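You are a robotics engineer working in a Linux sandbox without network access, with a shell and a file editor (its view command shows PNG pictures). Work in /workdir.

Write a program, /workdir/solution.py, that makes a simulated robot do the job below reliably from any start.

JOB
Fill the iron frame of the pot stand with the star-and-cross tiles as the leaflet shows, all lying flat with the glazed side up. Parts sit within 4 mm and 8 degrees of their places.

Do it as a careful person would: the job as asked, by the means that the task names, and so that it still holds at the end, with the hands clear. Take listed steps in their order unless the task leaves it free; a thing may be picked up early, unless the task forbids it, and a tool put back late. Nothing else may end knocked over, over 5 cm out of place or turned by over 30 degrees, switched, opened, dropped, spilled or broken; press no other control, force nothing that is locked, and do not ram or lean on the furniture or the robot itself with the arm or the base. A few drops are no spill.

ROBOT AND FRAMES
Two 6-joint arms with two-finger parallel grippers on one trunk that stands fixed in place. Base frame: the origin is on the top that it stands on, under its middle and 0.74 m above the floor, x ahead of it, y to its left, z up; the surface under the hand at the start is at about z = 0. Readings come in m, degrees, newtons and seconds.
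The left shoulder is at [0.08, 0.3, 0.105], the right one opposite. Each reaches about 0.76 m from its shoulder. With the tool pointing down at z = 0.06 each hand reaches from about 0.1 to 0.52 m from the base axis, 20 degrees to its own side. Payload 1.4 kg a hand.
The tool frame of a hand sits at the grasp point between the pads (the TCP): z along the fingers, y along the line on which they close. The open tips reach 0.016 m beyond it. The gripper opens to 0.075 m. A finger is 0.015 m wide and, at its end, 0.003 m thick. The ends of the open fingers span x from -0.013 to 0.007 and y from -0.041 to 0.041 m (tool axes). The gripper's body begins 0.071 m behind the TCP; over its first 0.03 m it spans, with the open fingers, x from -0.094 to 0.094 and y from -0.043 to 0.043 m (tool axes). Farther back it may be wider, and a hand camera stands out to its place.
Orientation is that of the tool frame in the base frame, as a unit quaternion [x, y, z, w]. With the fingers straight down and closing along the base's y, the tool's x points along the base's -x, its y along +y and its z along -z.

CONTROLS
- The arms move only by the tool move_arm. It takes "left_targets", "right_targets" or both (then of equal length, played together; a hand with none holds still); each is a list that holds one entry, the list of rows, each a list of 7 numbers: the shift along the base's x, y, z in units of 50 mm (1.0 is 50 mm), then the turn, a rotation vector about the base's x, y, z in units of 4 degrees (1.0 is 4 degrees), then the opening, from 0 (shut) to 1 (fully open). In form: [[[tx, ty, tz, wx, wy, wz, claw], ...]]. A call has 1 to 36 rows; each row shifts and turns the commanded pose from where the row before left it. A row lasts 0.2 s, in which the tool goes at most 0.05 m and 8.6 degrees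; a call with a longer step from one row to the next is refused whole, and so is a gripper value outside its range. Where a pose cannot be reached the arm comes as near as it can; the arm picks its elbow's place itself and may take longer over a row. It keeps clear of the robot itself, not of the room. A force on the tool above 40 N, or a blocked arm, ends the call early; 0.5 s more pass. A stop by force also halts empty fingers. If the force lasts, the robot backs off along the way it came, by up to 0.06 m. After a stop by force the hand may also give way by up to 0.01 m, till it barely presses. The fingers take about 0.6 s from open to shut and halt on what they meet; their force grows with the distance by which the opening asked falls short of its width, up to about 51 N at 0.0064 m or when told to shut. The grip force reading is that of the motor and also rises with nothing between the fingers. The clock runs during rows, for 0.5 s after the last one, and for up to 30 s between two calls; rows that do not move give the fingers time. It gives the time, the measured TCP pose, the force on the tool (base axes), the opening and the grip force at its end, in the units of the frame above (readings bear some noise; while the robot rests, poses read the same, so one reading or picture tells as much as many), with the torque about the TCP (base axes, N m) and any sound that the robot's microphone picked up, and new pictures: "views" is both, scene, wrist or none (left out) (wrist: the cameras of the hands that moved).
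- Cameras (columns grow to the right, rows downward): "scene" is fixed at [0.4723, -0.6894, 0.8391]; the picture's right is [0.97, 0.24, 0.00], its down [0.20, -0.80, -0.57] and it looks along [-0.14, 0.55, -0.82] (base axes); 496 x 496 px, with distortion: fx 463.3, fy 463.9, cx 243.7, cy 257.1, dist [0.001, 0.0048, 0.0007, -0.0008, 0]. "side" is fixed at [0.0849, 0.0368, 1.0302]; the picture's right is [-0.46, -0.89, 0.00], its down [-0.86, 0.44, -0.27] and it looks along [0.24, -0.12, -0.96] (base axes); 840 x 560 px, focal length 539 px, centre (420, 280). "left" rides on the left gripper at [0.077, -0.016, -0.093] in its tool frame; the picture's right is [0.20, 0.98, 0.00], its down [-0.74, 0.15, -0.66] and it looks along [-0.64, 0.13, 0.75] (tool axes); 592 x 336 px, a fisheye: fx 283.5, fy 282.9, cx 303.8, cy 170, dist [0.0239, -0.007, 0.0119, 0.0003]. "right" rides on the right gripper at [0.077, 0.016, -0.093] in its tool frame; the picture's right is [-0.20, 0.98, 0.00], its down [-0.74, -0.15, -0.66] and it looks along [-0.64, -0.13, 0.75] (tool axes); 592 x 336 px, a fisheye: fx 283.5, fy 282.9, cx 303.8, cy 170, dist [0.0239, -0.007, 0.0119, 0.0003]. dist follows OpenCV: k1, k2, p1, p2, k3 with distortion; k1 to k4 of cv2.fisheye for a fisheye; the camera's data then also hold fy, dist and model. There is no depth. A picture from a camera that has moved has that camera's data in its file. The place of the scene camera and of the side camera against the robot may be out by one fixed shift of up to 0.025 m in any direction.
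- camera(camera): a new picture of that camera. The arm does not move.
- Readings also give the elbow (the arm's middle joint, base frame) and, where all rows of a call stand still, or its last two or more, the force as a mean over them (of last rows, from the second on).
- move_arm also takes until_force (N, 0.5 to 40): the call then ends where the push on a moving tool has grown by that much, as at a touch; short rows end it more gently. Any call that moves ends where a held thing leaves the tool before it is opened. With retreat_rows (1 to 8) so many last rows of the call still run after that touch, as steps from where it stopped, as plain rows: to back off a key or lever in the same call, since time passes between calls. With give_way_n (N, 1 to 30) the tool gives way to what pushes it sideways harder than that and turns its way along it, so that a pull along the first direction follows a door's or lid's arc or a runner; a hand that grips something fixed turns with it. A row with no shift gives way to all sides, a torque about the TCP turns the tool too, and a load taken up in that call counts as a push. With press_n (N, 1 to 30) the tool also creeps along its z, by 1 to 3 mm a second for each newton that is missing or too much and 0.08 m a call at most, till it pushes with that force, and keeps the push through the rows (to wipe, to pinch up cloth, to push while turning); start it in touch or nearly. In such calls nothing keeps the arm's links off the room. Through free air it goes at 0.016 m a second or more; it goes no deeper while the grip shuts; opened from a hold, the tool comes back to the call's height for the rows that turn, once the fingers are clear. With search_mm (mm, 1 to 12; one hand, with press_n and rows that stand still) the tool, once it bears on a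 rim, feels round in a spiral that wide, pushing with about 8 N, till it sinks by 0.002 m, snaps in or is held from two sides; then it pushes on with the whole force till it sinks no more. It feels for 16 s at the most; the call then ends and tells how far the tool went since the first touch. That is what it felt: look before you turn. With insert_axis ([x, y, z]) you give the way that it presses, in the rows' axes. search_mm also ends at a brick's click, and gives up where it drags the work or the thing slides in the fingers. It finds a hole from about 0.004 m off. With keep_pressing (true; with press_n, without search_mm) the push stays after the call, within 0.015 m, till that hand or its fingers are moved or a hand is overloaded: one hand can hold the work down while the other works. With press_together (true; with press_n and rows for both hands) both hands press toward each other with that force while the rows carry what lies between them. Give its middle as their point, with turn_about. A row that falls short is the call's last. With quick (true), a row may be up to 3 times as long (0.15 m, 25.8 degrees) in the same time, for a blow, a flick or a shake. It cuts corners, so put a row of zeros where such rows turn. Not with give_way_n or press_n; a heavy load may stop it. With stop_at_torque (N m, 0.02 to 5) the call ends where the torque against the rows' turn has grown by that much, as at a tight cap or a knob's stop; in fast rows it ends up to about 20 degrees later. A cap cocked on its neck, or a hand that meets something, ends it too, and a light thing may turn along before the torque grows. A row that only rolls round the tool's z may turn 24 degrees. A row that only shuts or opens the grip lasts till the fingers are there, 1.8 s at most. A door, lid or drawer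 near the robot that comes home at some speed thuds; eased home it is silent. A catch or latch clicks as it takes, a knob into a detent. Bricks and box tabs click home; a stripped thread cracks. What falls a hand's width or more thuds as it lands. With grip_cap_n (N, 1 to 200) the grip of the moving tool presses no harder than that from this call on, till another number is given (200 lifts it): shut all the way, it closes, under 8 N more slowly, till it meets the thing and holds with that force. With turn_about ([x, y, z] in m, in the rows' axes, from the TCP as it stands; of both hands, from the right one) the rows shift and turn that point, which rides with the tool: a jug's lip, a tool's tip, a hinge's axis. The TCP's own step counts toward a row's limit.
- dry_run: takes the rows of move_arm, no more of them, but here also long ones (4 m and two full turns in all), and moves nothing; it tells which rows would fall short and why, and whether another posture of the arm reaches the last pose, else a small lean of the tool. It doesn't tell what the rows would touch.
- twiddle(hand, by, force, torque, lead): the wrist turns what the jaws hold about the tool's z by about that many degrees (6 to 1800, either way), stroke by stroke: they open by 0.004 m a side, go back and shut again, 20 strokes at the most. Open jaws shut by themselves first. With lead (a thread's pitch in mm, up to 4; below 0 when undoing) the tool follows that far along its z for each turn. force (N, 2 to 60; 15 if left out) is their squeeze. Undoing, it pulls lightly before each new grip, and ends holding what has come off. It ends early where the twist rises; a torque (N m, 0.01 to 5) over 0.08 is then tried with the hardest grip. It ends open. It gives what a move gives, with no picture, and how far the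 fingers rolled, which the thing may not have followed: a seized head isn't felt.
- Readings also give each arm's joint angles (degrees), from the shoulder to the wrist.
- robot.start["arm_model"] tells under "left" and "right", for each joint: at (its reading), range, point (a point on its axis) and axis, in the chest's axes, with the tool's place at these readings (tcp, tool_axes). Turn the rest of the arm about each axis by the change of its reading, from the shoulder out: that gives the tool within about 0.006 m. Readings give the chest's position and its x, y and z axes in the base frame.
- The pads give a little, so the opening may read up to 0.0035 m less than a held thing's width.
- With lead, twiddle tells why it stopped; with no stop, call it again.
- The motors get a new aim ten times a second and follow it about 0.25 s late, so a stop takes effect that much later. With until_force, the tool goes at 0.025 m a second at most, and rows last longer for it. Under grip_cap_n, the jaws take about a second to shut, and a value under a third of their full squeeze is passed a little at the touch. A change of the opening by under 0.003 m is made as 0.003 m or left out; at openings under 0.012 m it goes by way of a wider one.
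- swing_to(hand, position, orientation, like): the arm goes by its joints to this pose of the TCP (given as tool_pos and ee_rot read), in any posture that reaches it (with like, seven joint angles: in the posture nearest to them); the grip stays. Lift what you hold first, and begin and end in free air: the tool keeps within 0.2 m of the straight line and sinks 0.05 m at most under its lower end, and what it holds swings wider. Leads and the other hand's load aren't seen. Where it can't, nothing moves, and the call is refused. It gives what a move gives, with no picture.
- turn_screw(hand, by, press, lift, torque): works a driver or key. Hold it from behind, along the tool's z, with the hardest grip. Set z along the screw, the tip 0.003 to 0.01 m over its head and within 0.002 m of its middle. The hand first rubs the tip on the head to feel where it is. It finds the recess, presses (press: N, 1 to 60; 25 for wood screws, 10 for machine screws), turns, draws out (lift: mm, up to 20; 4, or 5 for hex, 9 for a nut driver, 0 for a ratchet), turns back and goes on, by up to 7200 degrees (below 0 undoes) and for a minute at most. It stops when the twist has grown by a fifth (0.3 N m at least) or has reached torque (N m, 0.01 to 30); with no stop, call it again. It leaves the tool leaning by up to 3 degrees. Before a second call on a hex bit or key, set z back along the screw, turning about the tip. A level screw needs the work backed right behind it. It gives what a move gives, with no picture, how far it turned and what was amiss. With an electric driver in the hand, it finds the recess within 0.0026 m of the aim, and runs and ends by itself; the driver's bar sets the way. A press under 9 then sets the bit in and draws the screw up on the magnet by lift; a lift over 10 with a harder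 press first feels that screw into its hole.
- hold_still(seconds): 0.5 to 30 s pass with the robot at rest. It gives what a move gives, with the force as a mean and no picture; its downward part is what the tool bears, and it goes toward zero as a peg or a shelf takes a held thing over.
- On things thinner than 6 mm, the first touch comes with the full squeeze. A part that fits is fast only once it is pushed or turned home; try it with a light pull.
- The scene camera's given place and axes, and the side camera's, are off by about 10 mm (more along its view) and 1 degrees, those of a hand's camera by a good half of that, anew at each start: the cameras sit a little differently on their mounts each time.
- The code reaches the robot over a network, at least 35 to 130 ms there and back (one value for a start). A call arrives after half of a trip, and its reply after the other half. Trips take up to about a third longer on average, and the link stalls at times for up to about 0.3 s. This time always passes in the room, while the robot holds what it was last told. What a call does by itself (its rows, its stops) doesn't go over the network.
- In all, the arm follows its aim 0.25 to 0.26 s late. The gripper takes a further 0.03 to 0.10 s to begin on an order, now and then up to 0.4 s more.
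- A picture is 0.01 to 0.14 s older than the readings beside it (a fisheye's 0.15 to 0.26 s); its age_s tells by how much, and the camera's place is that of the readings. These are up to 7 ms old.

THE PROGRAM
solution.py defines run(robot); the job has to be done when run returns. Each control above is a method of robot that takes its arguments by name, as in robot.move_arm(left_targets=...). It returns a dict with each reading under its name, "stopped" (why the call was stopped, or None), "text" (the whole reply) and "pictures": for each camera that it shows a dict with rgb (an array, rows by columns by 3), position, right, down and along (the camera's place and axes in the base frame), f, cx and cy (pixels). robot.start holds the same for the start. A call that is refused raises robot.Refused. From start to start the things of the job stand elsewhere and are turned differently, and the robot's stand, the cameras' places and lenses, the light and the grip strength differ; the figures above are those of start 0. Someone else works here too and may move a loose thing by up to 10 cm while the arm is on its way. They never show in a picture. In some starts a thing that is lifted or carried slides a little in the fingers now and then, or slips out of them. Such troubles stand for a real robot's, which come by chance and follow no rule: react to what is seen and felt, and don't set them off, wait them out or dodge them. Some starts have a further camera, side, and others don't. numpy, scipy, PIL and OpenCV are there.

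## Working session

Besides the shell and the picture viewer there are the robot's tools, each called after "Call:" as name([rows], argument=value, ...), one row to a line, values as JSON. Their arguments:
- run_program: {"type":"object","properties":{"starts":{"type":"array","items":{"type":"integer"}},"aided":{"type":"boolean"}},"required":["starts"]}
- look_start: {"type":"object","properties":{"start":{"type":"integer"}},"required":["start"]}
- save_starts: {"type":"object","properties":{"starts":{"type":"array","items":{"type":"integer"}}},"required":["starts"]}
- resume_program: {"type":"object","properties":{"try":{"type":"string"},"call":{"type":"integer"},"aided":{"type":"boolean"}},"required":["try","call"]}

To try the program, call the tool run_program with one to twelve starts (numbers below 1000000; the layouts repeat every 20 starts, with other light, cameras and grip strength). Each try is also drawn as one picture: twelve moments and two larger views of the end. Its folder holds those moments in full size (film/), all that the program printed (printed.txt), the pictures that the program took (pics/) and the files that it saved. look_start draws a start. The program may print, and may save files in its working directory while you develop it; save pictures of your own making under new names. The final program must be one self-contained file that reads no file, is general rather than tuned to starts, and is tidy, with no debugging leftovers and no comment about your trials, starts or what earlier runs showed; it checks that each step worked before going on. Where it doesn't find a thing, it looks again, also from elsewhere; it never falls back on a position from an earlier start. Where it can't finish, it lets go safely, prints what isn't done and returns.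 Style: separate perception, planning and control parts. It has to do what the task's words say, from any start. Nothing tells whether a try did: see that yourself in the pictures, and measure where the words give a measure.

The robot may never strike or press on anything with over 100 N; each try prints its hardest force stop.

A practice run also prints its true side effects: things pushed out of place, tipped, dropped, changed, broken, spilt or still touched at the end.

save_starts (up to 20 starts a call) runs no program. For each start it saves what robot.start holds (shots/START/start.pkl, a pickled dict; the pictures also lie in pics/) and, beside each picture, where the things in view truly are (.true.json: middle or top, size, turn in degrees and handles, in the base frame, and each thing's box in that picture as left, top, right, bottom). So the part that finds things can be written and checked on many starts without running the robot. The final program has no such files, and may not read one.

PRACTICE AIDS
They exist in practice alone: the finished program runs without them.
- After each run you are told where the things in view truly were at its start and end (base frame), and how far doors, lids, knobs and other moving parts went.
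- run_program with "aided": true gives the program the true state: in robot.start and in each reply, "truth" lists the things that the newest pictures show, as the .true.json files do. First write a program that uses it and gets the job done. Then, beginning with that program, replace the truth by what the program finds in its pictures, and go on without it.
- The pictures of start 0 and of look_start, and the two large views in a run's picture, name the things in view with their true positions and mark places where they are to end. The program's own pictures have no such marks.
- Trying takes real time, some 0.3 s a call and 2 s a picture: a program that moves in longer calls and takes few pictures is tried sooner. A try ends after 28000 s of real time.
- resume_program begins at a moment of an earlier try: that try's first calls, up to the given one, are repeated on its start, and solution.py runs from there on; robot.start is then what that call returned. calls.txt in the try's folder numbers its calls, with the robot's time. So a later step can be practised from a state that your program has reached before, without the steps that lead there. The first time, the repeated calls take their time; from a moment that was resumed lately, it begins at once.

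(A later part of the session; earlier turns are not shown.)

```bash
cd /workdir && cat src/3_plan.py
```

```text
# =============================================================================
# Planning
# =============================================================================

TIP = 16 * MM               # the fingertips lie this far beyond the TCP
BITE = 6.5 * MM             # how far the fingertips reach down a tile's side
SHALLOW_BITE = 4 * MM       # the same, next to the frame's wall
LIFT = 30 * MM              # how high a tile is carried above its resting height
DETOUR = 2.5                # the cost of setting a tile down and gripping it anew
PROBE_DEPTH = 8 * MM        # how far the shut fingers reach down a tile's side to push it
PROBE = np.array([(x, y, z) for z, xs, half in ((16.5, (-6.5, 0, 6.7), 2.6), (8.5, (-13.4, -3, 7.1), 3.9))
                  for x in xs for y in (-half, half)]) * MM
BODY = np.array([[x, y, -0.071] for x in (-0.094, 0.094) for y in (-0.043, 0.043)])


class Chain:
    """Closed-form kinematics of an arm: a turntable, three parallel joints, yaw and roll."""

    def __init__(self, model, chest):
        used = [i for i, (low, high) in enumerate(model['range']) if high > low]
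        points, axes = np.array(model['point'])[used] + chest, np.array(model['axis'])[used]
        R = Rotation.from_matrix(np.array(model['tool_axes']).T).as_matrix()
        tcp = np.array(model['tcp']) + chest
        wrist = points[5] + axes[5] * ((points[4] - points[5]) @ axes[5])
        self.base = np.r_[points[0, :2], points[1, 2]]
        self.shoulder = norm(points[1] - self.base)
        self.links = norm([points[2] - points[1], points[3] - points[2], wrist - points[3]], axis=1)
        self.offset = R.T @ (tcp - wrist)
        q = self.joints(pose(R, tcp))
        across = turn(2, q[0])[:, 1]
        own = [(0, 0, 1), across, across, across, (turn(2, q[0]) @ turn(1, q[1:4].sum()))[:, 0], R[:, 2]]
        sense = np.sign((own * axes).sum(1))[:, None]
        travel = np.radians(model['range'])[used] - np.radians(model['at'])[used, None]
        self.low, self.high = np.sort(q[:, None] + sense * travel).T
        self.low[2] = max(self.low[2], 12 * DEG)

    def tool(self, q):
        pitch = np.cumsum(q[1:4])
        r, z = self.shoulder + np.sin(pitch) @ self.links, np.cos(pitch) @ self.links
        R = turn(2, q[0]) @ turn(1, pitch[2]) @ turn(0, q[4]) @ turn(2, q[5])
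        return pose(R, self.base + (r * np.cos(q[0]), r * np.sin(q[0]), z) + R @ self.offset)

    def joints(self, T):
        """Joint angles for a tool pose or an array of them; out of reach, the elbow is straight."""
        R = T[..., :3, :3]
        x, y, z = np.moveaxis(T[..., :3, 3] - R @ self.offset - self.base, -1, 0)
        heading = np.arctan2(y, x)
        M = turn(2, -heading) @ R
        pitch = np.arctan2(M[..., 0, 2], M[..., 2, 2]) % (2 * np.pi)
        yaw, roll = -np.arcsin(np.clip(M[..., 1, 2], -1, 1)), np.arctan2(M[..., 1, 0], M[..., 1, 1])
        upper, fore, wrist = self.links
        r, z = np.hypot(x, y) - self.shoulder - wrist * np.sin(pitch), z - wrist * np.cos(pitch)
        elbow = np.arccos(np.clip((r * r + z * z - upper ** 2 - fore ** 2) / (2 * upper * fore), -1, 1))
        lift = np.arctan2(r, z) - np.arctan2(fore * np.sin(elbow), upper + fore * np.cos(elbow))
        return np.stack([heading, lift, elbow, pitch - lift - elbow, yaw, roll], -1)

    def margin(self, q):
        return np.minimum(q - self.low, self.high - q).min(-1)

    def path(self, start, end, step, turn_step, underside):
        """Joint angles on an even way between two sets.

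        The lowest of the points `underside`, which ride with the tool, does not dip; on a long way it arches.
        """
        def foot(T):
            return apply(T, underside)[:, 2].min()

        A, B = self.tool(start), self.tool(end)
        length = max(norm(B[:3, 3] - A[:3, 3]), 0.45 * abs(end[0] - start[0]))
        count = int(np.ceil(max(length / step, np.abs(end - start).max() / turn_step, 1)))
        sweep = norm(B[:2, 3] - A[:2, 3]) + 40 * MM * abs(end[5] - start[5])
        arch = np.clip(0.2 * (sweep - 45 * MM), 0, 10 * MM)
        way = []
        for share in np.arange(1, count + 1) / count:
            T = self.tool(start + share * (end - start))
            height = foot(A) + share * (foot(B) - foot(A)) + arch * np.sin(np.pi * share)
            way.append(self.joints(raised(T, height - foot(T))))
        return np.array(way)


class Grip:
    """A way to hold a tile: the tool's pose in the tile's frame, and the width held."""

    def __init__(self, x, y, quarters, lean, bite, width, cost):
        self.tool = downward(x, y, -bite, quarters * np.pi / 2, lean) @ level(z=-TIP)
        self.crosswise = quarters % 2 == 1
        self.outward = np.array([0, np.sign(y), 0] if self.crosswise else [np.sign(x), 0, 0])
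        self.bite, self.width = bite, width
        self.cost = cost + 2 * abs(lean) + 500 * (BITE - bite)

    def squared(self, load):
        """A tile's pose in the tool frame, with its held sides lying flat on the fingers."""
        return twist(untwist(load @ self.tool) * (1, 0, 1, 0, 1, 0)) @ inv(self.tool)

    def holds(self, load):
        """Whether a tile at this pose in the tool frame can be between the fingers."""
        return np.all(np.abs(untwist(load @ self.tool)) < spread(18, 2.5, 15, 12, 60, 8))

    def sweep(self, gap):
        """Points round both fingertips in the tool frame, as they open by a gap on either side."""
        ys = [side * (self.width / 2 + (gap + 4 * MM) * share) for side in (1, -1) for share in (0, 0.5, 1)]
        return at_height(grid(np.array([-10, -4, 2, 7]) * MM, ys).reshape(-1, 2), TIP)

    def fingertips(self, gap, standoff):
        """The same in the tile's frame, as they come down beside it."""
        tips = apply(self.tool, self.sweep(gap))
        return np.r_[tips, tips + standoff * self.outward]


def grips_of(name):
    """Grips across a tile's parallel sides, clear of its inner corners.

    With the tile's bulk on the camera's side of the fingers it stays in sight.
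    """
    root, rim = PITCH / 2 * (1 - 0.5 ** 0.5) - JOINT, PITCH / 2 * 0.5 ** 0.5 - JOINT
    narrow, off = root - JOINT, (root + JOINT) / 2
    grips = []
    for bite, lean in itertools.product((BITE, SHALLOW_BITE), np.radians([0, 8, 16, 24, -8, -16])):
        near = root + 9.2 * MM + bite * np.tan(max(lean, 0))
        far = root + 8.8 * MM + bite * np.tan(41 * DEG - lean)
        options = {
            'corner': [(near, off, 0, narrow, 0), (off, near, 1, narrow, 0),
                       (far, off, 2, narrow, 1.6), (off, far, 3, narrow, 1.6)],
            'edge': [(0, near, 1, 2 * root, 0), (near, off, 0, narrow, 0.3),
                     (-near, off, 2, narrow, 0.3), (0, far, 3, 2 * root, 1)],
            'cross': [(near, 0, 0, 2 * root, 0)],
            'star': [(near + 0.3 * MM, 0, 0, 2 * rim, 0)],
        }[name]
        grips += [Grip(x, y, quarters, lean, bite, width, cost) for x, y, quarters, width, cost in options]
    return grips


GRIPS = {name: grips_of(name) for name in SYMMETRY}


def equivalents(shape):
    count = SYMMETRY[shape.name]
    return np.array([level(yaw=2 * np.pi * k / count) for k in range(count)])


def tool_costs(hand, scene, tools, work_x):
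    """The cost of working at each tool pose, at a point that lies work_x ahead of the robot."""
    joints = np.array([hand.chain.joints(hand.read_pose(raised(tools, height))) for height in (0, LIFT + 5 * MM)])
    margin = hand.chain.margin(joints).min(0)
    # Near a joint's limit there is no room to correct, and a nearly straight arm is unsteady.
    strain = 6 * np.maximum(0, 14 * DEG - margin) + 12 * np.maximum(0, 40 * DEG - joints[..., 2].min(0))
    body = tools[..., :3, :3] @ BODY.T + tools[..., :3, 3:]
    free = (margin > 3.5 * DEG) & (body[..., 2, :].min(-1) > 35 * MM)
    # The leaflet stands right behind the work and leans away from it.
    foot = np.maximum(scene.far_side + 10 * MM, work_x + 45 * MM)
    overhang = (body[..., 0, :] - 0.6 * body[..., 2, :]).max(-1) - foot
    return np.where(free, strain + 100 * np.maximum(0, overhang + 10 * MM), np.inf)


def reach_costs(hand, scene, shape, poses, holds=None):
    """The cost of holding a tile at each pose, indexed by pose, equivalent turn and hold."""
    if holds is None:
        holds = np.array([grip.tool for grip in GRIPS[shape.name]])
    tools = poses[:, None, None] @ equivalents(shape)[:, None] @ holds
    return tool_costs(hand, scene, tools, poses[:, None, None, 0, 3])


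def clearance(scene, tile, points):
    """How far points stay from the other tiles, the frame's walls and the table."""
    room = [points[:, 2].min()]
    for other in scene.tiles:
        local = apply(inv(scene.pose_of(other)), points)
        if other is not tile and norm(local[0]) < 0.12:
            room.append(np.maximum(-depth_in(other.shape.outline, local[:, :2]), local[:, 2]).min())
    out = np.abs(apply(inv(scene.frame), points)[:, :2]).max(1)
    room.append(np.max([out - FRAME_OUTER, FRAME_INNER - out, points[:, 2] - FRAME_RIM], 0).min())
    return min(room)


def finger_room(scene, tile, T, grip, gap=3 * MM, standoff=0.0):
    return clearance(scene, tile, apply(T, grip.fingertips(gap, standoff)))


def approach(scene, tile, T, grip):
    """The widest gap beside the tile, and stand-off from its inner corner, that the fingers have room for."""
    for gap, standoff in np.array([(8, 4), (5, 4), (3, 3), (5, 1.5)]) * MM:
        if finger_room(scene, tile, T, grip, gap, standoff) > 0.8 * MM:
            return gap, standoff
    return 3 * MM, MM


def pick_costs(hand, scene, tile):
    """The cost of picking a tile up, indexed by equivalent turn and grip."""
    grips, T = GRIPS[tile.shape.name], scene.pose_of(tile)
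    costs = reach_costs(hand, scene, tile.shape, T[None])[0] + [grip.cost for grip in grips]
    for k, g in np.argwhere(np.isfinite(costs)):
        turned = T @ equivalents(tile.shape)[k]
        room = finger_room(scene, tile, turned, grips[g])
        costs[k, g] += 600 * max(0, 3 * MM - room) + 3000 * max(0, -room)
        costs[k, g] += 1.5 * sum(np.all(np.abs(difference(turned @ grips[g].tool, failed)) < spread(*[12] * 6))
                                 for failed in scene.failed_grasps)
    return costs


def can_take_up(hands, scene, tile):
    return min(pick_costs(hand, scene, tile).min() for hand in hands) < 2 * DETOUR


class Move:
    """One hand takes a tile with a grip, either to a place in the frame or to a resting spot."""

    def __init__(self, cost, hand, tile, grip, pick_turn, place, spot=None):
        self.cost, self.hand, self.tile, self.grip = cost, hand, tile, grip
        self.pick_turn, self.place, self.spot = pick_turn, place, spot
        self.attempts = 0


def direct_moves(hand, scene, tile, places):
    """The best way to carry a tile straight to each place; its cost is infinite if there is none."""
    pick = pick_costs(hand, scene, tile)
    totals = pick.min(0) + reach_costs(hand, scene, tile.shape, scene.frame @ np.array(places)).min(1)
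    return [Move(total[g], hand, tile, GRIPS[tile.shape.name][g], equivalents(tile.shape)[pick[:, g].argmin()], place)
            for place, total, g in zip(places, totals, totals.argmin(1))]


def best_assignment(hands, scene, sort):
    """Pairs tiles with places so that few need setting down on the way; returns the first move."""
    tiles, places = scene.loose(sort), scene.open_places(sort)
    moves = [[min(options, key=lambda move: move.cost)
              for options in zip(*(direct_moves(hand, scene, tile, places) for hand in hands))] for tile in tiles]

    in_the_way = scene.strays()[:1] + [tile for tile in tiles if scene.middle_of(tile)[2] > LAID_TOP + 8 * MM]

    def cost(move):
        return min(move.cost, 1.5 * DETOUR) - 4 * DETOUR * (move.tile in in_the_way)

    count = min(len(tiles), len(places))
    pairings = [[moves[t][p] for t, p in zip(chosen, order)]
                for chosen in itertools.combinations(range(len(tiles)), count)
                for order in itertools.permutations(range(len(places)), count)]
    return min(min(pairings, key=lambda pairing: sum(map(cost, pairing))), key=cost)


def relay_move(hand, hands, scene, tile, place, spots, spare_room):
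    """The best way to set a tile down at one of the spots, so that it can be laid from there."""
    shape, grips = tile.shape, GRIPS[tile.shape.name]
    yaws = np.arange(0, 360 / SYMMETRY[shape.name], 15) * DEG
    poses = np.array([level(x, y, LAID_TOP, yaw) @ level(*-shape.middle) for x, y in spots for yaw in yaws])
    if hand.held:
        pick = np.where([[grip is hand.grip for grip in grips]], 0.0, np.inf)
    else:
        pick = pick_costs(hand, scene, tile)
    first = pick.min(0) + reach_costs(hand, scene, shape, poses).min(1)
    second = np.min([(reach_costs(other, scene, shape, poses).min(1) + [grip.cost for grip in grips]
                      + reach_costs(other, scene, shape, (scene.frame @ place)[None])[0].min(0)).min(1)
                     for other in hands], 0)
    # Where no spot allows that, one nearer the frame still helps.
    second = np.minimum(second, 3 * DETOUR + 10 * norm(poses[:, :2, 3] - scene.frame[:2, 3], axis=1))
    tight = 50 * np.repeat(np.maximum(0, 15 * MM - spare_room), len(yaws))
    total = DETOUR + first + (1.5 * second + tight)[:, None]
    s, g = np.unravel_index(total.argmin(), total.shape)
    return Move(total[s, g], hand, tile, grips[g], equivalents(shape)[pick[:, g].argmin()], place, poses[s])


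def easiest_turn(hand, scene, T):
    """Of the turns that map the held tile onto itself, the one easiest to reach at pose T, and its cost."""
    costs = reach_costs(hand, scene, hand.held.shape, T[None], inv(hand.load)[None])[0, :, 0]
    return equivalents(hand.held.shape)[costs.argmin()], costs.min()


def lookouts(hands, scene, shape, T):
    """Hands and tool poses from which to look closely at a tile in the frame, each from another side."""
    T, grips = scene.frame @ levelled(T, LAID_TOP), GRIPS[shape.name]
    costs = np.array([reach_costs(hand, scene, shape, T[None])[0] + [g.cost for g in grips] + 0.7 * h
                      for h, hand in enumerate(hands)])
    tools, chosen = raised(T, LIFT) @ equivalents(shape)[:, None] @ [grip.tool for grip in grips], []
    for h, k, g in sorted(np.argwhere(np.isfinite(costs)), key=lambda index: costs[tuple(index)]):
        if all(norm(difference(tools[k, g], tool)[3:]) > 40 * DEG for _, tool in chosen):
            chosen.append((hands[h], tools[k, g]))
    return chosen


def home_direction(shape, place):
    """The way in the frame along which a tile is pushed home: outward, making room for the next."""
    return np.zeros(3) if shape.name == 'cross' else np.r_[np.sign(place[:2, 3].round(4)), 0]


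def entry_pose(scene, shape, place):
    """The pose near a place at which a tile drops in with the most room, and that room."""
    wish = place[:3, 3] - (3.5 * MM if shape.name in ('corner', 'edge') else 0) * home_direction(shape, place)
    cell = 0.25 * MM
    steps = np.arange(-220, 221) * cell
    taken = (np.abs(grid(steps, steps) + wish[:2]).max(-1) > FRAME_INNER).astype(np.uint8)
    for tile in scene.laid():
        corners = (apply(tile.T, at_height(tile.shape.outline))[:, :2] - wish[:2] - steps[0]) / cell
        cv2.fillPoly(taken, [np.round(corners * 16).astype(np.int32)], 1, shift=4)
    room = (cv2.distanceTransform(1 - taken, cv2.DIST_L2, cv2.DIST_MASK_PRECISE)
            - cv2.distanceTransform(taken, cv2.DIST_L2, cv2.DIST_MASK_PRECISE)) * cell
    shifts = grid(*[np.arange(-12, 13) * cell] * 2).reshape(-1, 2)
    options = []
    for yaw in np.arange(-2, 2.1, 0.5) * DEG:
        border = shape.border[:, :2] @ turn(2, yaw_of(place) + yaw)[:2, :2].T
        gaps = np.minimum(sample(room, (border + shifts[:, None] - steps[0]) / cell), 4 * MM)
        soft_least = -0.3 * MM * np.log(np.exp(-gaps / (0.3 * MM)).mean(1))
        score = soft_least - 0.15 * norm(shifts, axis=1) - 6 * MM * abs(yaw)
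        k = score.argmax()
        options.append((score[k], gaps[k].min(), yaw, k))
    _, least, yaw, k = max(options)
    return level(*(wish[:2] + shifts[k]), LAID_TOP, yaw_of(place) + yaw), least


def release_height(hand, scene, T):
    """The least height over pose T at which the fingers can open clear of the walls and the laid tiles."""
    tips = apply(scene.frame @ T @ inv(hand.load), hand.grip.sweep(5 * MM))
    heights = (height for height in np.arange(0, 14, 0.5) * MM
               if clearance(scene, None, tips + (0, 0, height)) > 1.2 * MM)
    return next(heights, 14 * MM)


def pushing_points(shape):
    """Corners at which a tile can be pushed, each with the way inward: a star's points, else the notches."""
    before, after = (np.roll(shape.outline, k, 0) - shape.outline for k in (1, -1))
    pointed = after[:, 0] * before[:, 1] > after[:, 1] * before[:, 0]
    halving = before / norm(before, axis=1)[:, None] + after / norm(after, axis=1)[:, None]
    inward = halving / (norm(halving, axis=1) * np.where(pointed, 1, -1))[:, None]
    chosen = pointed == (shape.name == 'star')
    return zip(shape.outline[chosen], inward[chosen])


def touching(shape, corner, inward, footprint):
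    """Where a footprint comes to rest that is slid onto a star's point, or into another tile's notch."""
    cell, origin = 0.2 * MM, np.array([-30, -10]) * MM
    axes = np.array([inward, inward[::-1] * (-1, 1)])
    blocked = np.zeros((101, 200), np.uint8)
    for a, b in zip(shape.outline, np.roll(shape.outline, -1, 0)):
        swept = ((np.r_[a - footprint, b - footprint] - corner) @ axes.T - origin) / cell
        cv2.fillConvexPoly(blocked, cv2.convexHull(swept.round().astype(np.int32)), 1)
    stops = blocked.argmax(1)
    row = 50 if shape.name == 'star' else stops.argmax()
    return corner + (origin + cell * np.array([stops[row], row])) @ axes


class Shove:
    """The shut fingers push a laid tile toward a wished position, aiming at a pose a little beyond.

    Their poses at the start and at first touch are given in the tile's frame.
    """

    def __init__(self, hand, tile, wish, goal, inward, start, touch):
        self.hand, self.tile, self.wish, self.goal, self.start, self.touch = hand, tile, wish, goal, start, touch
        self.sense = np.sign((goal[:2, :2] @ inward).round(1))

    def remainder(self):
        """The shift in the frame that the tile still lacks, as far as these fingers can give it."""
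        return self.sense * np.clip(self.sense * (self.wish - self.tile.T[:3, 3])[:2], 0, 2.5 * MM)


def best_shove(hands, scene, tile, away_from=None):
    """A way to push a tile home against the walls, and along them away from a place; or None."""
    shape, home = tile.shape, home_direction(tile.shape, tile.place)
    wish = tile.place[:3, 3] + 0.8 * MM * home
    if shape.name == 'edge' and away_from is not None:
        wish -= MM * np.sign(away_from[:3, 3]) * (1 - np.abs(home)) * (1, 1, 0)
    beyond = (1.7 + 0.5 * min(tile.corrections, 3)) * MM * home
    # A tile that is pressed against a wall would jam instead of sliding along it.
    lack = wish - tile.T[:3, 3]
    if shape.name == 'star' and (lack * home).max() > 1.8 * MM:
        beyond = np.where(lack * home < 0.2 * MM, 0.3 * MM * home - lack, beyond)
    if shape.name == 'edge' and norm((lack * (1 - np.abs(home)))[:2]) > MM:
        beyond = np.where(home, -0.3 * MM * home, 0.7 * MM * np.sign(lack)) * (1, 1, 0)
    goal = level(*(wish + beyond), yaw_of(tile.T) - misplacement(shape, tile.T, tile.place)[1])
    T, options = scene.frame @ levelled(tile.T, LAID_TOP), []
    swings = np.radians([-90, 90] if shape.name == 'star' else [0, -45, 45, -68, 68, -90, 90])
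    for (corner, inward), (h, hand) in itertools.product(pushing_points(shape), enumerate(hands)):
        gain = (apply(inv(tile.T) @ goal, at_height(corner))[:2] - corner) @ inward
        point = apply(T, at_height(corner - 5 * MM * inward, -PROBE_DEPTH))
        heading = np.arctan2(*(point - hand.chain.base)[1::-1])
        for swing, lean in itertools.product(swings, np.radians([0, 8, 16, 24])):
            yaw = yaw_of(T) + np.arctan2(*-inward[::-1]) + swing
            R = turn(2, heading) @ turn(1, -lean) @ downward(0, 0, 0, yaw - heading)[:3, :3]
            cost = tool_costs(hand, scene, pose(R, point) @ level(z=-TIP), point[0])
            if gain > MM and np.isfinite(cost):
                cost += 0.7 * h + 2 * lean + 0.4 * swing ** 2 - 800 * gain
                options.append((cost, hand, corner, inward, pose(T[:3, :3].T @ R) @ level(z=-TIP)))
    for _, hand, corner, inward, tool in sorted(options, key=lambda option: option[0]):
        touch = level(*touching(shape, corner, inward, apply(tool, PROBE)[:, :2]), -PROBE_DEPTH) @ tool
        start = level(*-4.5 * MM * inward) @ touch
        if min(clearance(scene, tile, apply(at, PROBE)) for at in (T @ start, T @ touch)) > 2 * MM:
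            return Shove(hand, tile, wish, goal, inward, start, touch)
    return None
```

```bash
cd /workdir && cat src/2_scene.py
```

```text
def likeness(sort, colours, faintest=0.2):
    """Correlation of fitted colours of ground, petal and eye with those of a sort; less for faint ones."""
    a, b = (c - c.mean(0) for c in (np.array(SORTS[sort][1], float), colours[:3]))
    return (a * b).sum() / (norm(a) * max(norm(b), faintest * norm(a)))


def painted_like(sort, colours):
    hues = [c[:2].mean(0) - c[:2].mean() for c in (np.array(SORTS[sort][1], float), colours)]
    return likeness(sort, colours) > 0.75 and hues[0] @ hues[1] > 0.5 * norm(hues[0]) * norm(hues[1])


def mistaken(view, sort, sighting):
    """Whether something else fits the pattern: the other star, half the cross, or any dark corner."""
    if SORTS[sort][0] == 'corner':
        return sighting.colours[0].mean() < min(95, 0.8 * sighting.colours[3].mean())
    if SORTS[sort][0] == 'edge':
        rest = fit_tile(view, shape_of(sort), sighting.T @ level(yaw=np.pi), spread(*[1] * 6), (0.9 * MM, 0))
        return rest is not None and rest.quality > 0.73
    return SORTS[sort][0] == 'star' and likeness(sort, sighting.colours) < 0


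def overlap(view, sort_a, A, sort_b, B):
    """The share of tile a's face that the view shows in front of tile b's, or behind it."""
    eye, points = (inv(B) @ view.camera)[:3, 3], apply(inv(B) @ A, shape_of(sort_a).face)
    points = eye + (points - eye) * eye[2] / (eye[2] - points[:, 2:])
    return (depth_in(shape_of(sort_b).outline, points[:, :2]) > 0).mean()


def gap_between(a, A, b, B):
    """The least distance between two shapes' outlines; negative where they overlap."""
    return -max(depth_in(b.outline, apply(inv(B) @ A, a.border)[:, :2]).max(),
                depth_in(a.outline, apply(inv(A) @ B, b.border)[:, :2]).max())


def track_tile(view, sort, expected, radius, sigma, least_quality=0.72):
    """Finds a tile again near its expected pose."""
    shape = shape_of(sort)
    start = expected
    if radius:
        plan = Plan(view, expected @ level(*shape.middle), shape.radius + radius + 5 * MM, MM)
        start = plan.peaks(sort, np.radians([-12, -6, 0, 6, 12]), 1, 0.4, radius)[0][1]
    found = fit_tile(view, shape, start, sigma)
    return found if found and found.quality > least_quality else None


def track_laid(view, sort, expected, search):
    """Finds a tile among its neighbours, which blur its borders: close to its pose a poor fit will do."""
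    shape, sigma = shape_of(sort), spread(4, 4, 6, 4, 4, 5)
    found = track_tile(view, sort, expected, 0, sigma, 0.55)
    if found and found.quality < 0.72 and not lies_at(shape, inv(expected) @ found.T, np.eye(4), 1.5):
        found = None
    if search and not (found and found.quality > 0.8):
        other = track_tile(view, sort, expected, 12 * MM, sigma)
        found = max(filter(None, (found, other)), key=lambda sighting: sighting.quality, default=None)
    return found if found and likeness(sort, found.colours) > 0.2 else None


def yaws_of(shape):
    return np.arange(0, 360 / SYMMETRY[shape.name], 7.5 if shape.name == 'star' else 15) * DEG


def confirm_tile(view, sort, T):
    """The sighting of a tile near a rough pose, if the picture clearly shows one there."""
    found = fit_tile(view, shape_of(sort), T, spread(10, 10, 15, 8, 8, 8))
    if not (found and found.quality > 0.85 and found.seen > 0.7 and painted_like(sort, found.colours)):
        return None
    if SORTS[sort][0] == 'edge' and view.shows(found.T @ level(yaw=np.pi), shape_of(sort).face).mean() < 0.4:
        return None
    return None if mistaken(view, sort, found) else found


def ground_plan(view):
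    centre = view.camera[:3, 3] + 0.1 * view.camera[:3, 2]
    return Plan(view, level(*centre[:2], LAID_TOP), 0.24, 1.5 * MM)


def detect_tiles(view):
    """All tiles that lie about level and show their glazed face, as (sort, sighting)."""
    plan, found = ground_plan(view), []
    for sort in reversed(SORTS):
        shape = shape_of(sort)
        for score, T in plan.peaks(sort, yaws_of(shape), 7):
            likely = score > (0.35 if shape.name == 'star' else 0.6)
            if likely and not any(overlap(view, sort, T, s, f.T) > 0.6 for s, f in found):
                sighting = confirm_tile(view, sort, T)
                if sighting and not any(overlap(view, sort, sighting.T, s, f.T) > 0.25 for s, f in found):
                    found.append((sort, sighting))
    return found


def detect_leaning(view, sort, known):
    """Tiles of a sort that lie askew or on top of others, apart from the known (sort, pose)."""
    shape, found = shape_of(sort), []
    slopes = [np.eye(3)] + [turn(2, heading) @ turn(0, tilt * DEG) for tilt, count in ((20, 6), (38, 10))
                            for heading in np.arange(count) * 2 * np.pi / count]
    peaks = [T for _, T in ground_plan(view).peaks(sort, yaws_of(shape), 14, hue_weight=1.0)]
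    for T in [T for T in peaks if not any(overlap(view, sort, T, s, B) > 0.7 for s, B in known)][:3]:
        ray = apply(T, shape.middle) - view.camera[:3, 3]
        middle = apply(T, shape.middle) + ray * 8 * MM / ray[2]
        guesses = [Plan(view, pose(R, middle), shape.radius + 25 * MM, 1.5 * MM)
                   .peaks(sort, yaws_of(shape), 1, radius=20 * MM)[0] for R in slopes]
        sightings = (confirm_tile(view, sort, T) for _, T in sorted(guesses, key=lambda g: -g[0])[:3])
        sighting = next((s for s in sightings if s and likeness(sort, s.colours, 0.45) > 0.75), None)
        if sighting and not any(overlap(view, sort, sighting.T, s, B) > 0.5 for s, B in known):
            found.append((sort, sighting))
    return found


def wall_edges(eye, count, trim):
    """The wall's borders as seen from an eye (or an array of them), in the frame's own axes.

    Returns points indexed by side, edge (toward the table, toward the floor) and number,
    and the directions that lead off the wall.
    """
    sides = turn(2, np.arange(4) * np.pi / 2)[:, None, None]
    outward, along = sides[..., 0], sides[..., 1]
    half, near, far = np.array([[FRAME_OUTER, FRAME_INNER], [OUTER_FOOT, INNER_FOOT],
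                                [FRAME_RIM, INNER_FOOT]])[..., None, None]
    outside = (outward * eye[..., None, None, None, :]).sum(-1, keepdims=True) > half
    line = half * outward + np.linspace(-1, 1, count)[:, None] * (half - trim) * along
    return line + np.where(outside, near, far) * (0, 0, 1), outward * np.array([1, -1])[:, None, None]


def unhidden(eye, points, laid):
    """Which points of the wall's borders show clear of the laid tiles and of the wall itself."""
    heights = np.array([FRAME_RIM, FRAME_FLOOR, 12 * MM, LAID_TOP + MM]).reshape(-1, 1, 1, 1, 1)
    sight_line = points + (eye - points) * (heights - points[..., 2:]) / (eye[2] - points[..., 2:])
    bare = (np.abs(sight_line[0, ..., :2]).max(-1) < FRAME_INNER - 0.5 * MM) | [[True], [False]]
    for tile in laid:
        bare &= depth_in(tile.shape.outline, apply(inv(tile.T), sight_line)[..., :2]).max(0) < -2.5 * MM
    return bare


def wall_steps(view, points, off, gap):
    """How clearly the wall ends at each point (0 to 1), and whether that is in sight.

    The wall is black, or grey in glare. The table is brighter and warmer, the frame's floor a little brighter.
    """
    on, beside = (view.pixels(np.eye(4), points + side * gap * off).reshape(len(points), -1, 2) for side in (-1, 1))
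    brighter, warmer = (np.clip((sample(image, beside) - sample(image, on)).reshape(points.shape[:-1])
                                / max(10, 0.55 * np.percentile(image[::8, ::8], 85)), -0.3, 1)
                        for image in (view.grey, view.warmth))
    step = np.clip(np.array([[0.45], [3]]) * brighter + np.array([[0.55], [0]]) * warmer, 0, 1)
    return step, (sample(view.clear, on) * sample(view.clear, beside)).reshape(step.shape)


def side_candidates(view, points, off, bare):
    """For each of the frame's sides its best two lines, as (score, offsets from the expected one)."""
    shifts = np.arange(-36, 37)
    step, sight = wall_steps(view, points + shifts.reshape(-1, 1, 1, 1, 1) * MM * off[:, :1], off, 1.5 * MM)
    weight = sight * np.where(bare, [[1], [0.7]], [[0.3], [0]])
    evidence, sight = ((step - 0.25) * weight).sum(2), sight.sum(2)
    count = points.shape[2]
    lines = grid(np.arange(-26, 27), np.arange(-9, 10)).reshape(-1, 2) @ [np.ones(count), np.linspace(-1, 1, count)]
    cells = np.round(lines).astype(int) - shifts[0], slice(None), np.arange(count)
    candidates = []
    for side, score in enumerate(evidence[cells].sum(1).T - 0.08 * np.abs(lines).mean(1)):
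        best = score.argmax()
        weights = sight[cells[0][best], side, cells[2]] + 1e-3
        other = np.where(np.abs(lines - lines[best]) @ weights > 4 * weights.sum(), score, -np.inf).argmax()
        found = [(score[k], lines[k] * MM) for k in (best, other) if score[k] > max(1.5, 0.25 * score[best])]
        candidates.append(found + [(0, np.full(count, np.nan))])
    return candidates


def fit_frame(view, T, laid, points, off, bare, offsets):
    """Fits the frame's pose to one line for each side, then to the edges close by."""
    def ahead(at, normals):
        return at + MM * normals[..., [1, 0, 2]] * (1, -1, 0)

    start, sigma = T, spread(12, 12, 4, 2, 2, 4)
    found = apply(T, points + np.nan_to_num(offsets)[:, None, :, None] * off[:, :1])
    used = bare & np.isfinite(offsets)[:, None] & view.shows(np.eye(4), found)
    if used.sum() < 25:
        return None
    hits, normals = edge_normals(view, np.eye(4), found[used], ahead(found, off @ T[:3, :3].T)[used])
    T = fit_edges(view, T, T, sigma, points[used], hits, normals, 24)[0]
    eye = (inv(T) @ view.camera)[:3, 3]
    points, off = wall_edges(eye, points.shape[2], 4 * MM)
    bare = unhidden(eye, points, laid) & view.shows(T, points)
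    # Beside a tray the wall merges with the tray's shadow, so its outer edge counts only against the table.
    beside = view.pixels(T, points[:, 0] + 4 * MM * off[:, 0])
    used = bare.copy()
    used[:, 0] &= sample(view.warmth, beside) > 0.06 * (sample(view.grey, beside) + 10)
    if used.sum() < 25:
        return None
    T, information, matched, missed, _ = fit_dark_border(
        view, 0.7 * view.grey + view.warmth, T, sigma, points[used], ahead(points, off)[used], (5, 3, 2, 2))
    surprise = norm(untwist(inv(start) @ T)[2:5] / sigma[2:5]) ** 2
    quality = (matched.sum() - missed.sum() - 2 * surprise) / (used.sum() + 0.4 * (bare & ~used).sum())
    return Sighting(T, information, quality, matched.sum() / bare[:, 0].size)


def track_frame(view, expected, laid=()):
    """Finds the frame's sides near where they are expected, and the pose that explains them best."""
    T = levelled(expected, 0)
    eye = (inv(T) @ view.camera)[:3, 3]
    points, off = wall_edges(eye, 40, 4 * MM)
    bare = unhidden(eye, points, laid)
    choices = itertools.product(*side_candidates(view, apply(T, points), off @ T[:3, :3].T, bare))
    fits = []
    for lines in sorted(choices, key=lambda lines: -sum(score for score, _ in lines))[:8]:
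        found = fit_frame(view, T, laid, points, off, bare, np.array([line for _, line in lines]))
        if found and found.quality > 0.45 and found.seen > 0.18:
            fits.append(found)
            if found.quality > 0.85:
                break
    return max(fits, key=lambda found: found.quality * (1 + found.seen), default=None)


def beyond_doubt(frame):
    """Two parallel sides also fit a frame that has slid along them, and other things too."""
    return frame is not None and frame.quality * frame.seen > 0.42


def detect_frame(view, facing, laid):
    """Searches the whole view for the frame; of its four like turns, takes the one nearest `facing`."""
    centre = view.camera[:3, 3] + 0.15 * view.camera[:3, 2]
    shifts = at_height(grid(*[np.arange(-20, 21) * 8 * MM] * 2).reshape(-1, 2) + centre[:2])
    best = []
    for yaw in np.arange(-45, 45, 7.5) * DEG:
        R = turn(2, yaw)
        points, off = wall_edges((view.camera[:3, 3] - shifts) @ R, 10, 12 * MM)
        step, sight = wall_steps(view, points @ R.T + shifts[:, None, None, None], off @ R.T, 7 * MM)
        scores = ((step - 0.3) * sight)[:, :, 0].mean((1, 2))
        best.append((scores.max(), *shifts[scores.argmax(), :2], yaw))
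    for _, x, y, yaw in sorted(best, reverse=True)[:2]:
        found = track_frame(view, level(x, y, 0, facing + wrap(yaw - facing, np.pi / 2)), laid)
        if beyond_doubt(found) and abs(found.T[2, 3]) < 25 * MM and tilt_of(found.T) < 12 * DEG:
            return found
    return None


# =============================================================================
# Perception: where everything is
# =============================================================================

SURE, JOSTLED, TOUCHED = 0.6 * MM, 1.5 * MM, 4 * MM


def scatter(sighting, view, radius):
    """Covariance of a sighting: its picture's noise, and what the thing's model may be off."""
    C = inv(sighting.information + np.eye(6)) + np.diag(np.r_[[0.12 * MM] * 3, [0.3 * MM / radius] * 3] ** 2)
    ray = (inv(sighting.T) @ view.camera)[:3, 3]
    C[:3, :3] += np.outer(ray, ray) * (0.2 * MM / radius / max(sighting.seen, 0.5) ** 1.5) ** 2
    return C


class Tile:
    """A tile lying about (T in the base frame) or laid at a place (T in the iron frame's own)."""

    def __init__(self, sort, T, on_tray):
        self.sort, self.shape, self.T = sort, shape_of(sort), T
        self.on_tray = on_tray
        self.place = None
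        self.flat = True
        self.doubt = SURE       # how far a laid tile may be from T
        self.misses = 0         # pictures in a row that should have shown it, and did not
        self.corrections = self.shoves = 0


def misplacement(shape, T, place):
    """How a tile lies against a place: the shift of its middle and its turn."""
    shift = apply(T, shape.middle) - apply(place, shape.middle)
    return shift, wrap(yaw_of(T) - yaw_of(place), 2 * np.pi / SYMMETRY[shape.name])


def lies_at(shape, T, place, slack=1.0):
    shift, angle = misplacement(shape, T, place)
    return norm(shift) < slack * 2.8 * MM and max(abs(angle), tilt_of(T)) < slack * 4.5 * DEG


class Scene:
    """The poses of the frame and the tiles, as last seen from a hand."""

    def __init__(self):
        self.frame = None
        self.frame_seen_by = {}
        self.tiles = []
        self.failed_grasps = []
        self.far_side = 0.0

    def change_hands(self, old, new):
        """The two arms disagree by a centimetre or two, so each keeps its own pose of the frame."""
        if self.frame is not None:
            self.frame_seen_by[old] = self.frame
            own = self.frame_seen_by.get(new, self.frame)
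            if np.all(np.abs(difference(own, self.frame)) < spread(30, 30, 1, 1, 1, 7)):
                self.frame = own

    def pose_of(self, tile):
        return tile.T if tile.place is None else self.frame @ tile.T

    def middle_of(self, tile):
        return apply(self.pose_of(tile), tile.shape.middle)

    def laid(self):
        return [tile for tile in self.tiles if tile.place is not None]

    def loose(self, sort=None):
        return [tile for tile in self.tiles if tile.place is None and sort in (None, tile.sort)]

    def open_places(self, sort):
        return [place for place in LEAFLET[sort] if not any(tile.place is place for tile in self.tiles)]

    def due(self):
        """The sort whose turn it is by the leaflet; None once all places are taken."""
        return next(filter(self.open_places, LEAFLET), None)

    def lacks(self, sort):
        return len(self.loose(sort)) < len(self.open_places(sort))

    def around(self, shape, T):
        """The laid tiles next to a shape at pose T in the frame, with their gaps to it, nearest first."""
        gaps = [(gap_between(shape, T, tile.shape, tile.T), tile) for tile in self.laid()]
        return sorted((pair for pair in gaps if pair[0] < 6 * MM), key=lambda pair: pair[0])

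    def disturb(self, shape, T, doubt=JOSTLED):
        for _, tile in self.around(shape, T):
            tile.doubt = max(tile.doubt, TOUCHED if tile.T is T else doubt)

    def release(self, tile):
        """Counts a laid tile as loose again, so that it is taken up."""
        tile.T, tile.place, tile.on_tray = self.pose_of(tile), None, False

    def strays(self):
        """Loose tiles that lie in or on the frame, the highest first."""
        def inset(tile):
            return FRAME_INNER - np.abs(apply(inv(self.frame) @ tile.T, tile.shape.border)[:, :2]).max(1).min()

        strays = [tile for tile in self.loose() if self.open_places(tile.sort) and inset(tile) > 0]
        return sorted(strays, key=lambda tile: -self.middle_of(tile)[2])

    def track_held(self, hand, view):
        """Measures how the held tile sits between the fingers, and hides it in the view."""
        tile, grip = hand.held, hand.grip
        sigma = spread(1.5, 0.4, 1.2, 0.8, 1.5, 0.8)[[1, 0, 2, 4, 3, 5] if grip.crosswise else slice(None)]
        expected = grip.squared(hand.taken)
        found = track_tile(view, tile.sort, hand.tool @ expected, 0, sigma)
        if not found or np.any(np.abs(untwist(inv(hand.tool @ expected) @ found.T)) > spread(4, 4, 4, 4, 4, 4)):
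            found, sigma = self.track_slipped(hand, view, sigma), None
        if found and sigma is None:
            hand.load = hand.taken = inv(hand.tool) @ found.T
        elif found:
            doubt, miss = np.diag(sigma ** 2), untwist(inv(hand.tool @ expected) @ found.T)
            hand.load = expected @ twist(doubt @ inv(doubt + scatter(found, view, tile.shape.radius)) @ miss)
        view.hide(hand.tool @ hand.load, tile.shape.solid)
        return found

    @staticmethod
    def track_slipped(hand, view, sigma):
        """Looks for a held tile that has slid along the fingers or swung about their tips."""
        sort, grip, sightings = hand.held.sort, hand.grip, []
        sigma = np.where(sigma > spread(*[1] * 6), 4 * sigma, sigma)
        for swing, radius in ((0, 0), (0, 20 * MM), (-15, 15 * MM), (15, 15 * MM), (-32, 15 * MM), (32, 15 * MM)):
            pivot = level(z=TIP) @ pose(turn(1, swing * DEG)) @ level(z=-TIP)
            found = track_tile(view, sort, hand.tool @ pivot @ grip.squared(hand.taken), radius, sigma, 0.78)
            if found and painted_like(sort, found.colours) and grip.holds(inv(hand.tool) @ found.T):
                sightings.append(found)
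                if found.quality > 0.85:
                    break
        return max(sightings, key=lambda found: found.quality, default=None)

    def nearest(self, hand, tiles, focus, count):
        def distance(tile):
            return -1 if tile is focus else norm(self.middle_of(tile)[:2] - hand.tool[:2, 3])

        return [tile for tile in sorted(tiles, key=distance) if distance(tile) < 0.15][:count]

    def sight_work(self, view, tiles, focus):
        """Sightings of the frame and of tiles laid in it.

        Where tiles are missed, the frame may be elsewhere than its border suggests: the pose wins
        that more sightings agree with.
        """
        def sightings(frame, border):
            found = {tile: track_laid(view, tile.sort, frame @ tile.T, tile is focus or tile.doubt > SURE)
                     for tile in tiles if view.shows(frame @ tile.T, tile.shape.face).mean() > 0.3}
            if any(found.values()) or beyond_doubt(border):
                found['frame'] = border
            return {thing: sighting for thing, sighting in found.items() if sighting}

        border = track_frame(view, self.frame, self.laid())
        frame = border.T if border else self.frame
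        seen = sightings(frame, border)
        shares = {tile: view.shows(frame @ tile.T, tile.shape.face).mean() for tile in tiles}
        plain = sorted((tile for tile in tiles if shares[tile] > 0.5), key=lambda t: -shares[t] * t.shape.radius)
        if sum(tile in seen and lies_at(tile.shape, seen[tile].T, frame @ tile.T, 2) for tile in plain) > len(plain) / 2:
            return seen
        for tile in plain[:4]:
            found = track_tile(view, tile.sort, frame @ tile.T, 28 * MM, spread(4, 4, 6, 4, 4, 5), 0.85)
            if found and tile.flat and painted_like(tile.sort, found.colours):
                other = levelled(found.T @ inv(tile.T), found.T[2, 3] - LAID_TOP)
                border = track_frame(view, other, self.laid())
                agrees = border and norm(apply(border.T, tile.T[:3, 3]) - found.T[:3, 3]) < 3 * MM + tile.doubt
                rival = sightings(border.T, border) if agrees else sightings(other, None)
                if len(rival) > len(seen):
                    return rival
        return seen

    def count_misses(self, view, tiles, seen):
        """A laid tile that keeps failing to show where it should is no longer trusted to be there."""
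        for tile in tiles:
            if tile in seen:
                tile.misses = 0
            elif view.shows(seen['frame'].T @ tile.T, tile.shape.face).mean() > 0.85:
                tile.misses += 1
                tile.doubt = TOUCHED if tile.misses > 3 else tile.doubt

    def observe(self, hand, focus=None, most_laid=9):
        """Takes a picture and updates what it shows. Returns the things that were recognised."""
        view = hand.view()
        held = self.track_held(hand, view) if hand.held else None
        seen = {}
        for tile in self.nearest(hand, self.loose(), focus, 3):
            if view.shows(tile.T, tile.shape.face).mean() > 0.3:
                found = track_tile(view, tile.sort, tile.T, 22 * MM, spread(4, 4, 6, 4, 4, 5),
                                   0.72 if tile is focus else 0.85)
                if found and not mistaken(view, tile.sort, found):
                    seen[tile] = found
        if self.frame is not None and norm(self.frame[:3, 3] - view.camera[:3, 3]) < 0.3:
            for tile in self.strays():
                view.hide(seen[tile].T if tile in seen else tile.T, tile.shape.solid)
            laid = self.nearest(hand, self.laid(), focus, most_laid)
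            seen.update(self.sight_work(view, laid, focus))
            if 'frame' in seen:
                self.count_misses(view, laid, seen)
        self.fuse(hand, view, seen, focus)
        if held:
            seen[hand.held] = held
        return seen

    def belief(self, thing, frame):
        """Where a thing is taken to be before a picture, and how surely."""
        if thing == 'frame':
            return frame, np.zeros(6)
        if thing.place is not None:
            doubt = thing.doubt / MM
            return frame @ levelled(thing.T, LAID_TOP), spread(doubt, doubt, 0.1, 0.1, 0.1, 1.3 * doubt)
        if not thing.flat:
            return thing.T, spread(10, 10, 10, 20, 20, 10)
        if thing.on_tray:
            return levelled(thing.T, TRAY_FLOOR + THICKNESS), spread(15, 15, 0.1, 0.1, 0.1, 10)
        return levelled(thing.T, thing.T[2, 3]), spread(15, 15, 3, 0.1, 0.1, 10)

    def fuse(self, hand, view, seen, focus=None):
        """Finds the hand's true height and tilt from things that lie flat, then updates them."""
        if not seen:
            return
        old_tool, things = hand.tool, list(seen)
        start = levelled(seen['frame'].T, 0) if 'frame' in seen else self.frame
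        noise = [scatter(seen[t], view, FRAME_OUTER if t == 'frame' else t.shape.radius) for t in things]
        doubt = [np.diag(self.belief(t, np.eye(4))[1] ** 2) for t in things]
        stiffness = [inv(a + b) for a, b in zip(noise, doubt)]

        def state(x):
            frame = start @ level(x[3], x[4], 0, x[5]) if start is not None else None
            return hand.true_pose(hand.read, hand.error + x[:3]) @ inv(old_tool), frame

        def misses(x):
            shift, frame = state(x)
            return np.array([untwist(inv(self.belief(t, frame)[0]) @ shift @ seen[t].T) for t in things])

        prior = np.diag(np.r_[np.zeros(3), spread(8, 8, 1, 1, 1, 4)[[0, 1, 5]] ** -2])
        prior[:3, :3] = inv(hand.doubt)
        x = np.zeros(6)
        for sweep in range(6):
            miss, J = jacobian(lambda d: misses(x + d), 6)
            surprise = np.array([m @ S @ m for m, S in zip(miss, stiffness)])
            weight = 1 / (1 + (surprise / (30 * 4 ** max(0, 3 - sweep))) ** 2)
            H = prior + sum(w * j.T @ S @ j for w, j, S in zip(weight, J, stiffness))
            pull = prior @ x + sum(w * j.T @ S @ m for w, j, S, m in zip(weight, J, stiffness, miss))
            x -= np.linalg.solve(H, pull)
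        shift, frame = state(x)
        for thing, miss, N, D in zip(things, misses(x), noise, doubt):
            if thing == 'frame':
                continue
            leeway = spread(0, 0, 1, 1.5, 1.5, 0) if thing.place is None else spread(0, 0, 0.5, 0.7, 0.7, 0)
            expected = self.belief(thing, frame)[0]
            if miss[2:5] @ inv((np.diag(leeway ** 2) + N + D)[2:5, 2:5]) @ miss[2:5] < 14:
                T = expected @ twist(D @ inv(N + D) @ miss)
                thing.flat = thing.flat or thing.place is not None
            elif seen[thing].quality > (0.72 if thing is focus else 0.88 if seen[thing].seen > 0.7 else 1):
                T = expected @ twist(miss)
                thing.flat = thing.on_tray = False
            else:
                continue
            thing.T = T if thing.place is None else inv(frame) @ T
            thing.doubt = max(SURE, np.sqrt((D - D @ inv(N + D) @ D)[:2, :2].trace() / 2))
        self.frame = frame
        if 'frame' in seen:
            reach = FRAME_OUTER * np.abs(frame[0, :2]).sum()
            self.far_side = self.far_side or frame[0, 3] + reach
        hand.error, hand.doubt = hand.error + x[:3], inv(H)[:3, :3]
        view.camera = shift @ view.camera

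    def discover(self, hand, on_trays=False, wanted=None, askew=False):
        """Takes a picture and searches all of it for the frame and for tiles not known yet."""
        view = hand.view()
        if hand.held:
            self.track_held(hand, view)
        for _ in range(2 if hand.doubt[1, 1] > (1.5 * DEG) ** 2 else 1):
            seen = {}
            found = detect_frame(view, 0 if self.frame is None else yaw_of(self.frame), self.laid())
            if found:
                seen['frame'], self.frame = found, levelled(found.T, 0)
            self.register(detect_tiles(view), on_trays, seen)
            self.fuse(hand, view, seen)
        if wanted and 'frame' in seen:
            for place in self.open_places(wanted):
                found = track_laid(view, wanted, self.frame @ place, False)
                if found and found.seen > 0.7 and found.quality > 0.65 and painted_like(wanted, found.colours):
                    self.register([(wanted, found)], False, seen)
        if askew and self.lacks(wanted):
            known = [(tile.sort, self.pose_of(tile)) for tile in self.tiles if SORTS[tile.sort][1] == SORTS[wanted][1]]
            self.register(detect_leaning(view, wanted, known), False, seen)
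        if 'frame' in seen:
            self.adopt()
        return seen

    def register(self, detections, on_trays, seen):
        """Matches detections with the known tiles, and adds those that are new."""
        for sort, sighting in detections:
            T, shape = sighting.T, shape_of(sort)
            middle = apply(T, shape.middle)
            if abs(middle[2] - LAID_TOP - 5 * MM) > 30 * MM or tilt_of(T) > 50 * DEG:
                continue
            alike = [t for t in self.tiles if t.sort == sort and norm(self.middle_of(t) - middle)
                     < (12 * MM if t in seen or (t.place is not None and 'frame' in seen) else 35 * MM)]
            tile = min(alike, key=lambda t: norm(self.middle_of(t) - middle), default=None)
            if tile is None:
                tile = Tile(sort, T, on_trays)
                tile.flat = on_trays or tilt_of(T) < 6 * DEG
                self.tiles.append(tile)
            if tile.place is None and tile not in seen:
                tile.T, seen[tile] = T, sighting

    def adopt(self):
        """Counts loose tiles as laid where they lie at a place of their sort."""
        for tile in self.loose():
            local = inv(self.frame) @ tile.T
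            for place in LEAFLET[tile.sort]:
                taken = not any(place is p for p in self.open_places(tile.sort))
                if taken and lies_at(tile.shape, local, place, 4):
                    self.tiles.remove(tile)
                elif lies_at(tile.shape, local, place, 2):
                    tile.place, tile.T, tile.doubt = place, local, TOUCHED

    def free_spots(self, view, radius):
        """Places in the view where the ground is plain and bare within a radius."""
        centre = view.camera[:3, 3] + 0.12 * view.camera[:3, 2]
        steps = np.arange(-100, 101) * 2 * MM
        points = at_height(grid(steps, steps) + centre[:2], TRAY_FLOOR / 2)
        pixels = view.pixels(np.eye(4), points)
        shade = np.log(blur(sample(view.rgb, pixels), 1.0) + 20)
        slope = np.hypot(*np.gradient(shade, axis=(0, 1))).max(-1)
        bare = (slope < 0.03) & (sample(view.clear, pixels) > 0.99)
        bare &= np.abs(apply(inv(self.frame), points)[..., :2]).max(-1) > FRAME_OUTER + 15 * MM
        for tile in self.loose():
            bare &= norm(points[..., :2] - apply(tile.T, tile.shape.middle)[:2], axis=-1) > tile.shape.radius
        room = cv2.distanceTransform(np.pad(bare, 1).astype(np.uint8), cv2.DIST_L2, 5)[1:-1, 1:-1] * 2 * MM
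        points, room = points[::5, ::5], room[::5, ::5]
        return points[room > radius][:, :2], room[room > radius] - radius
```

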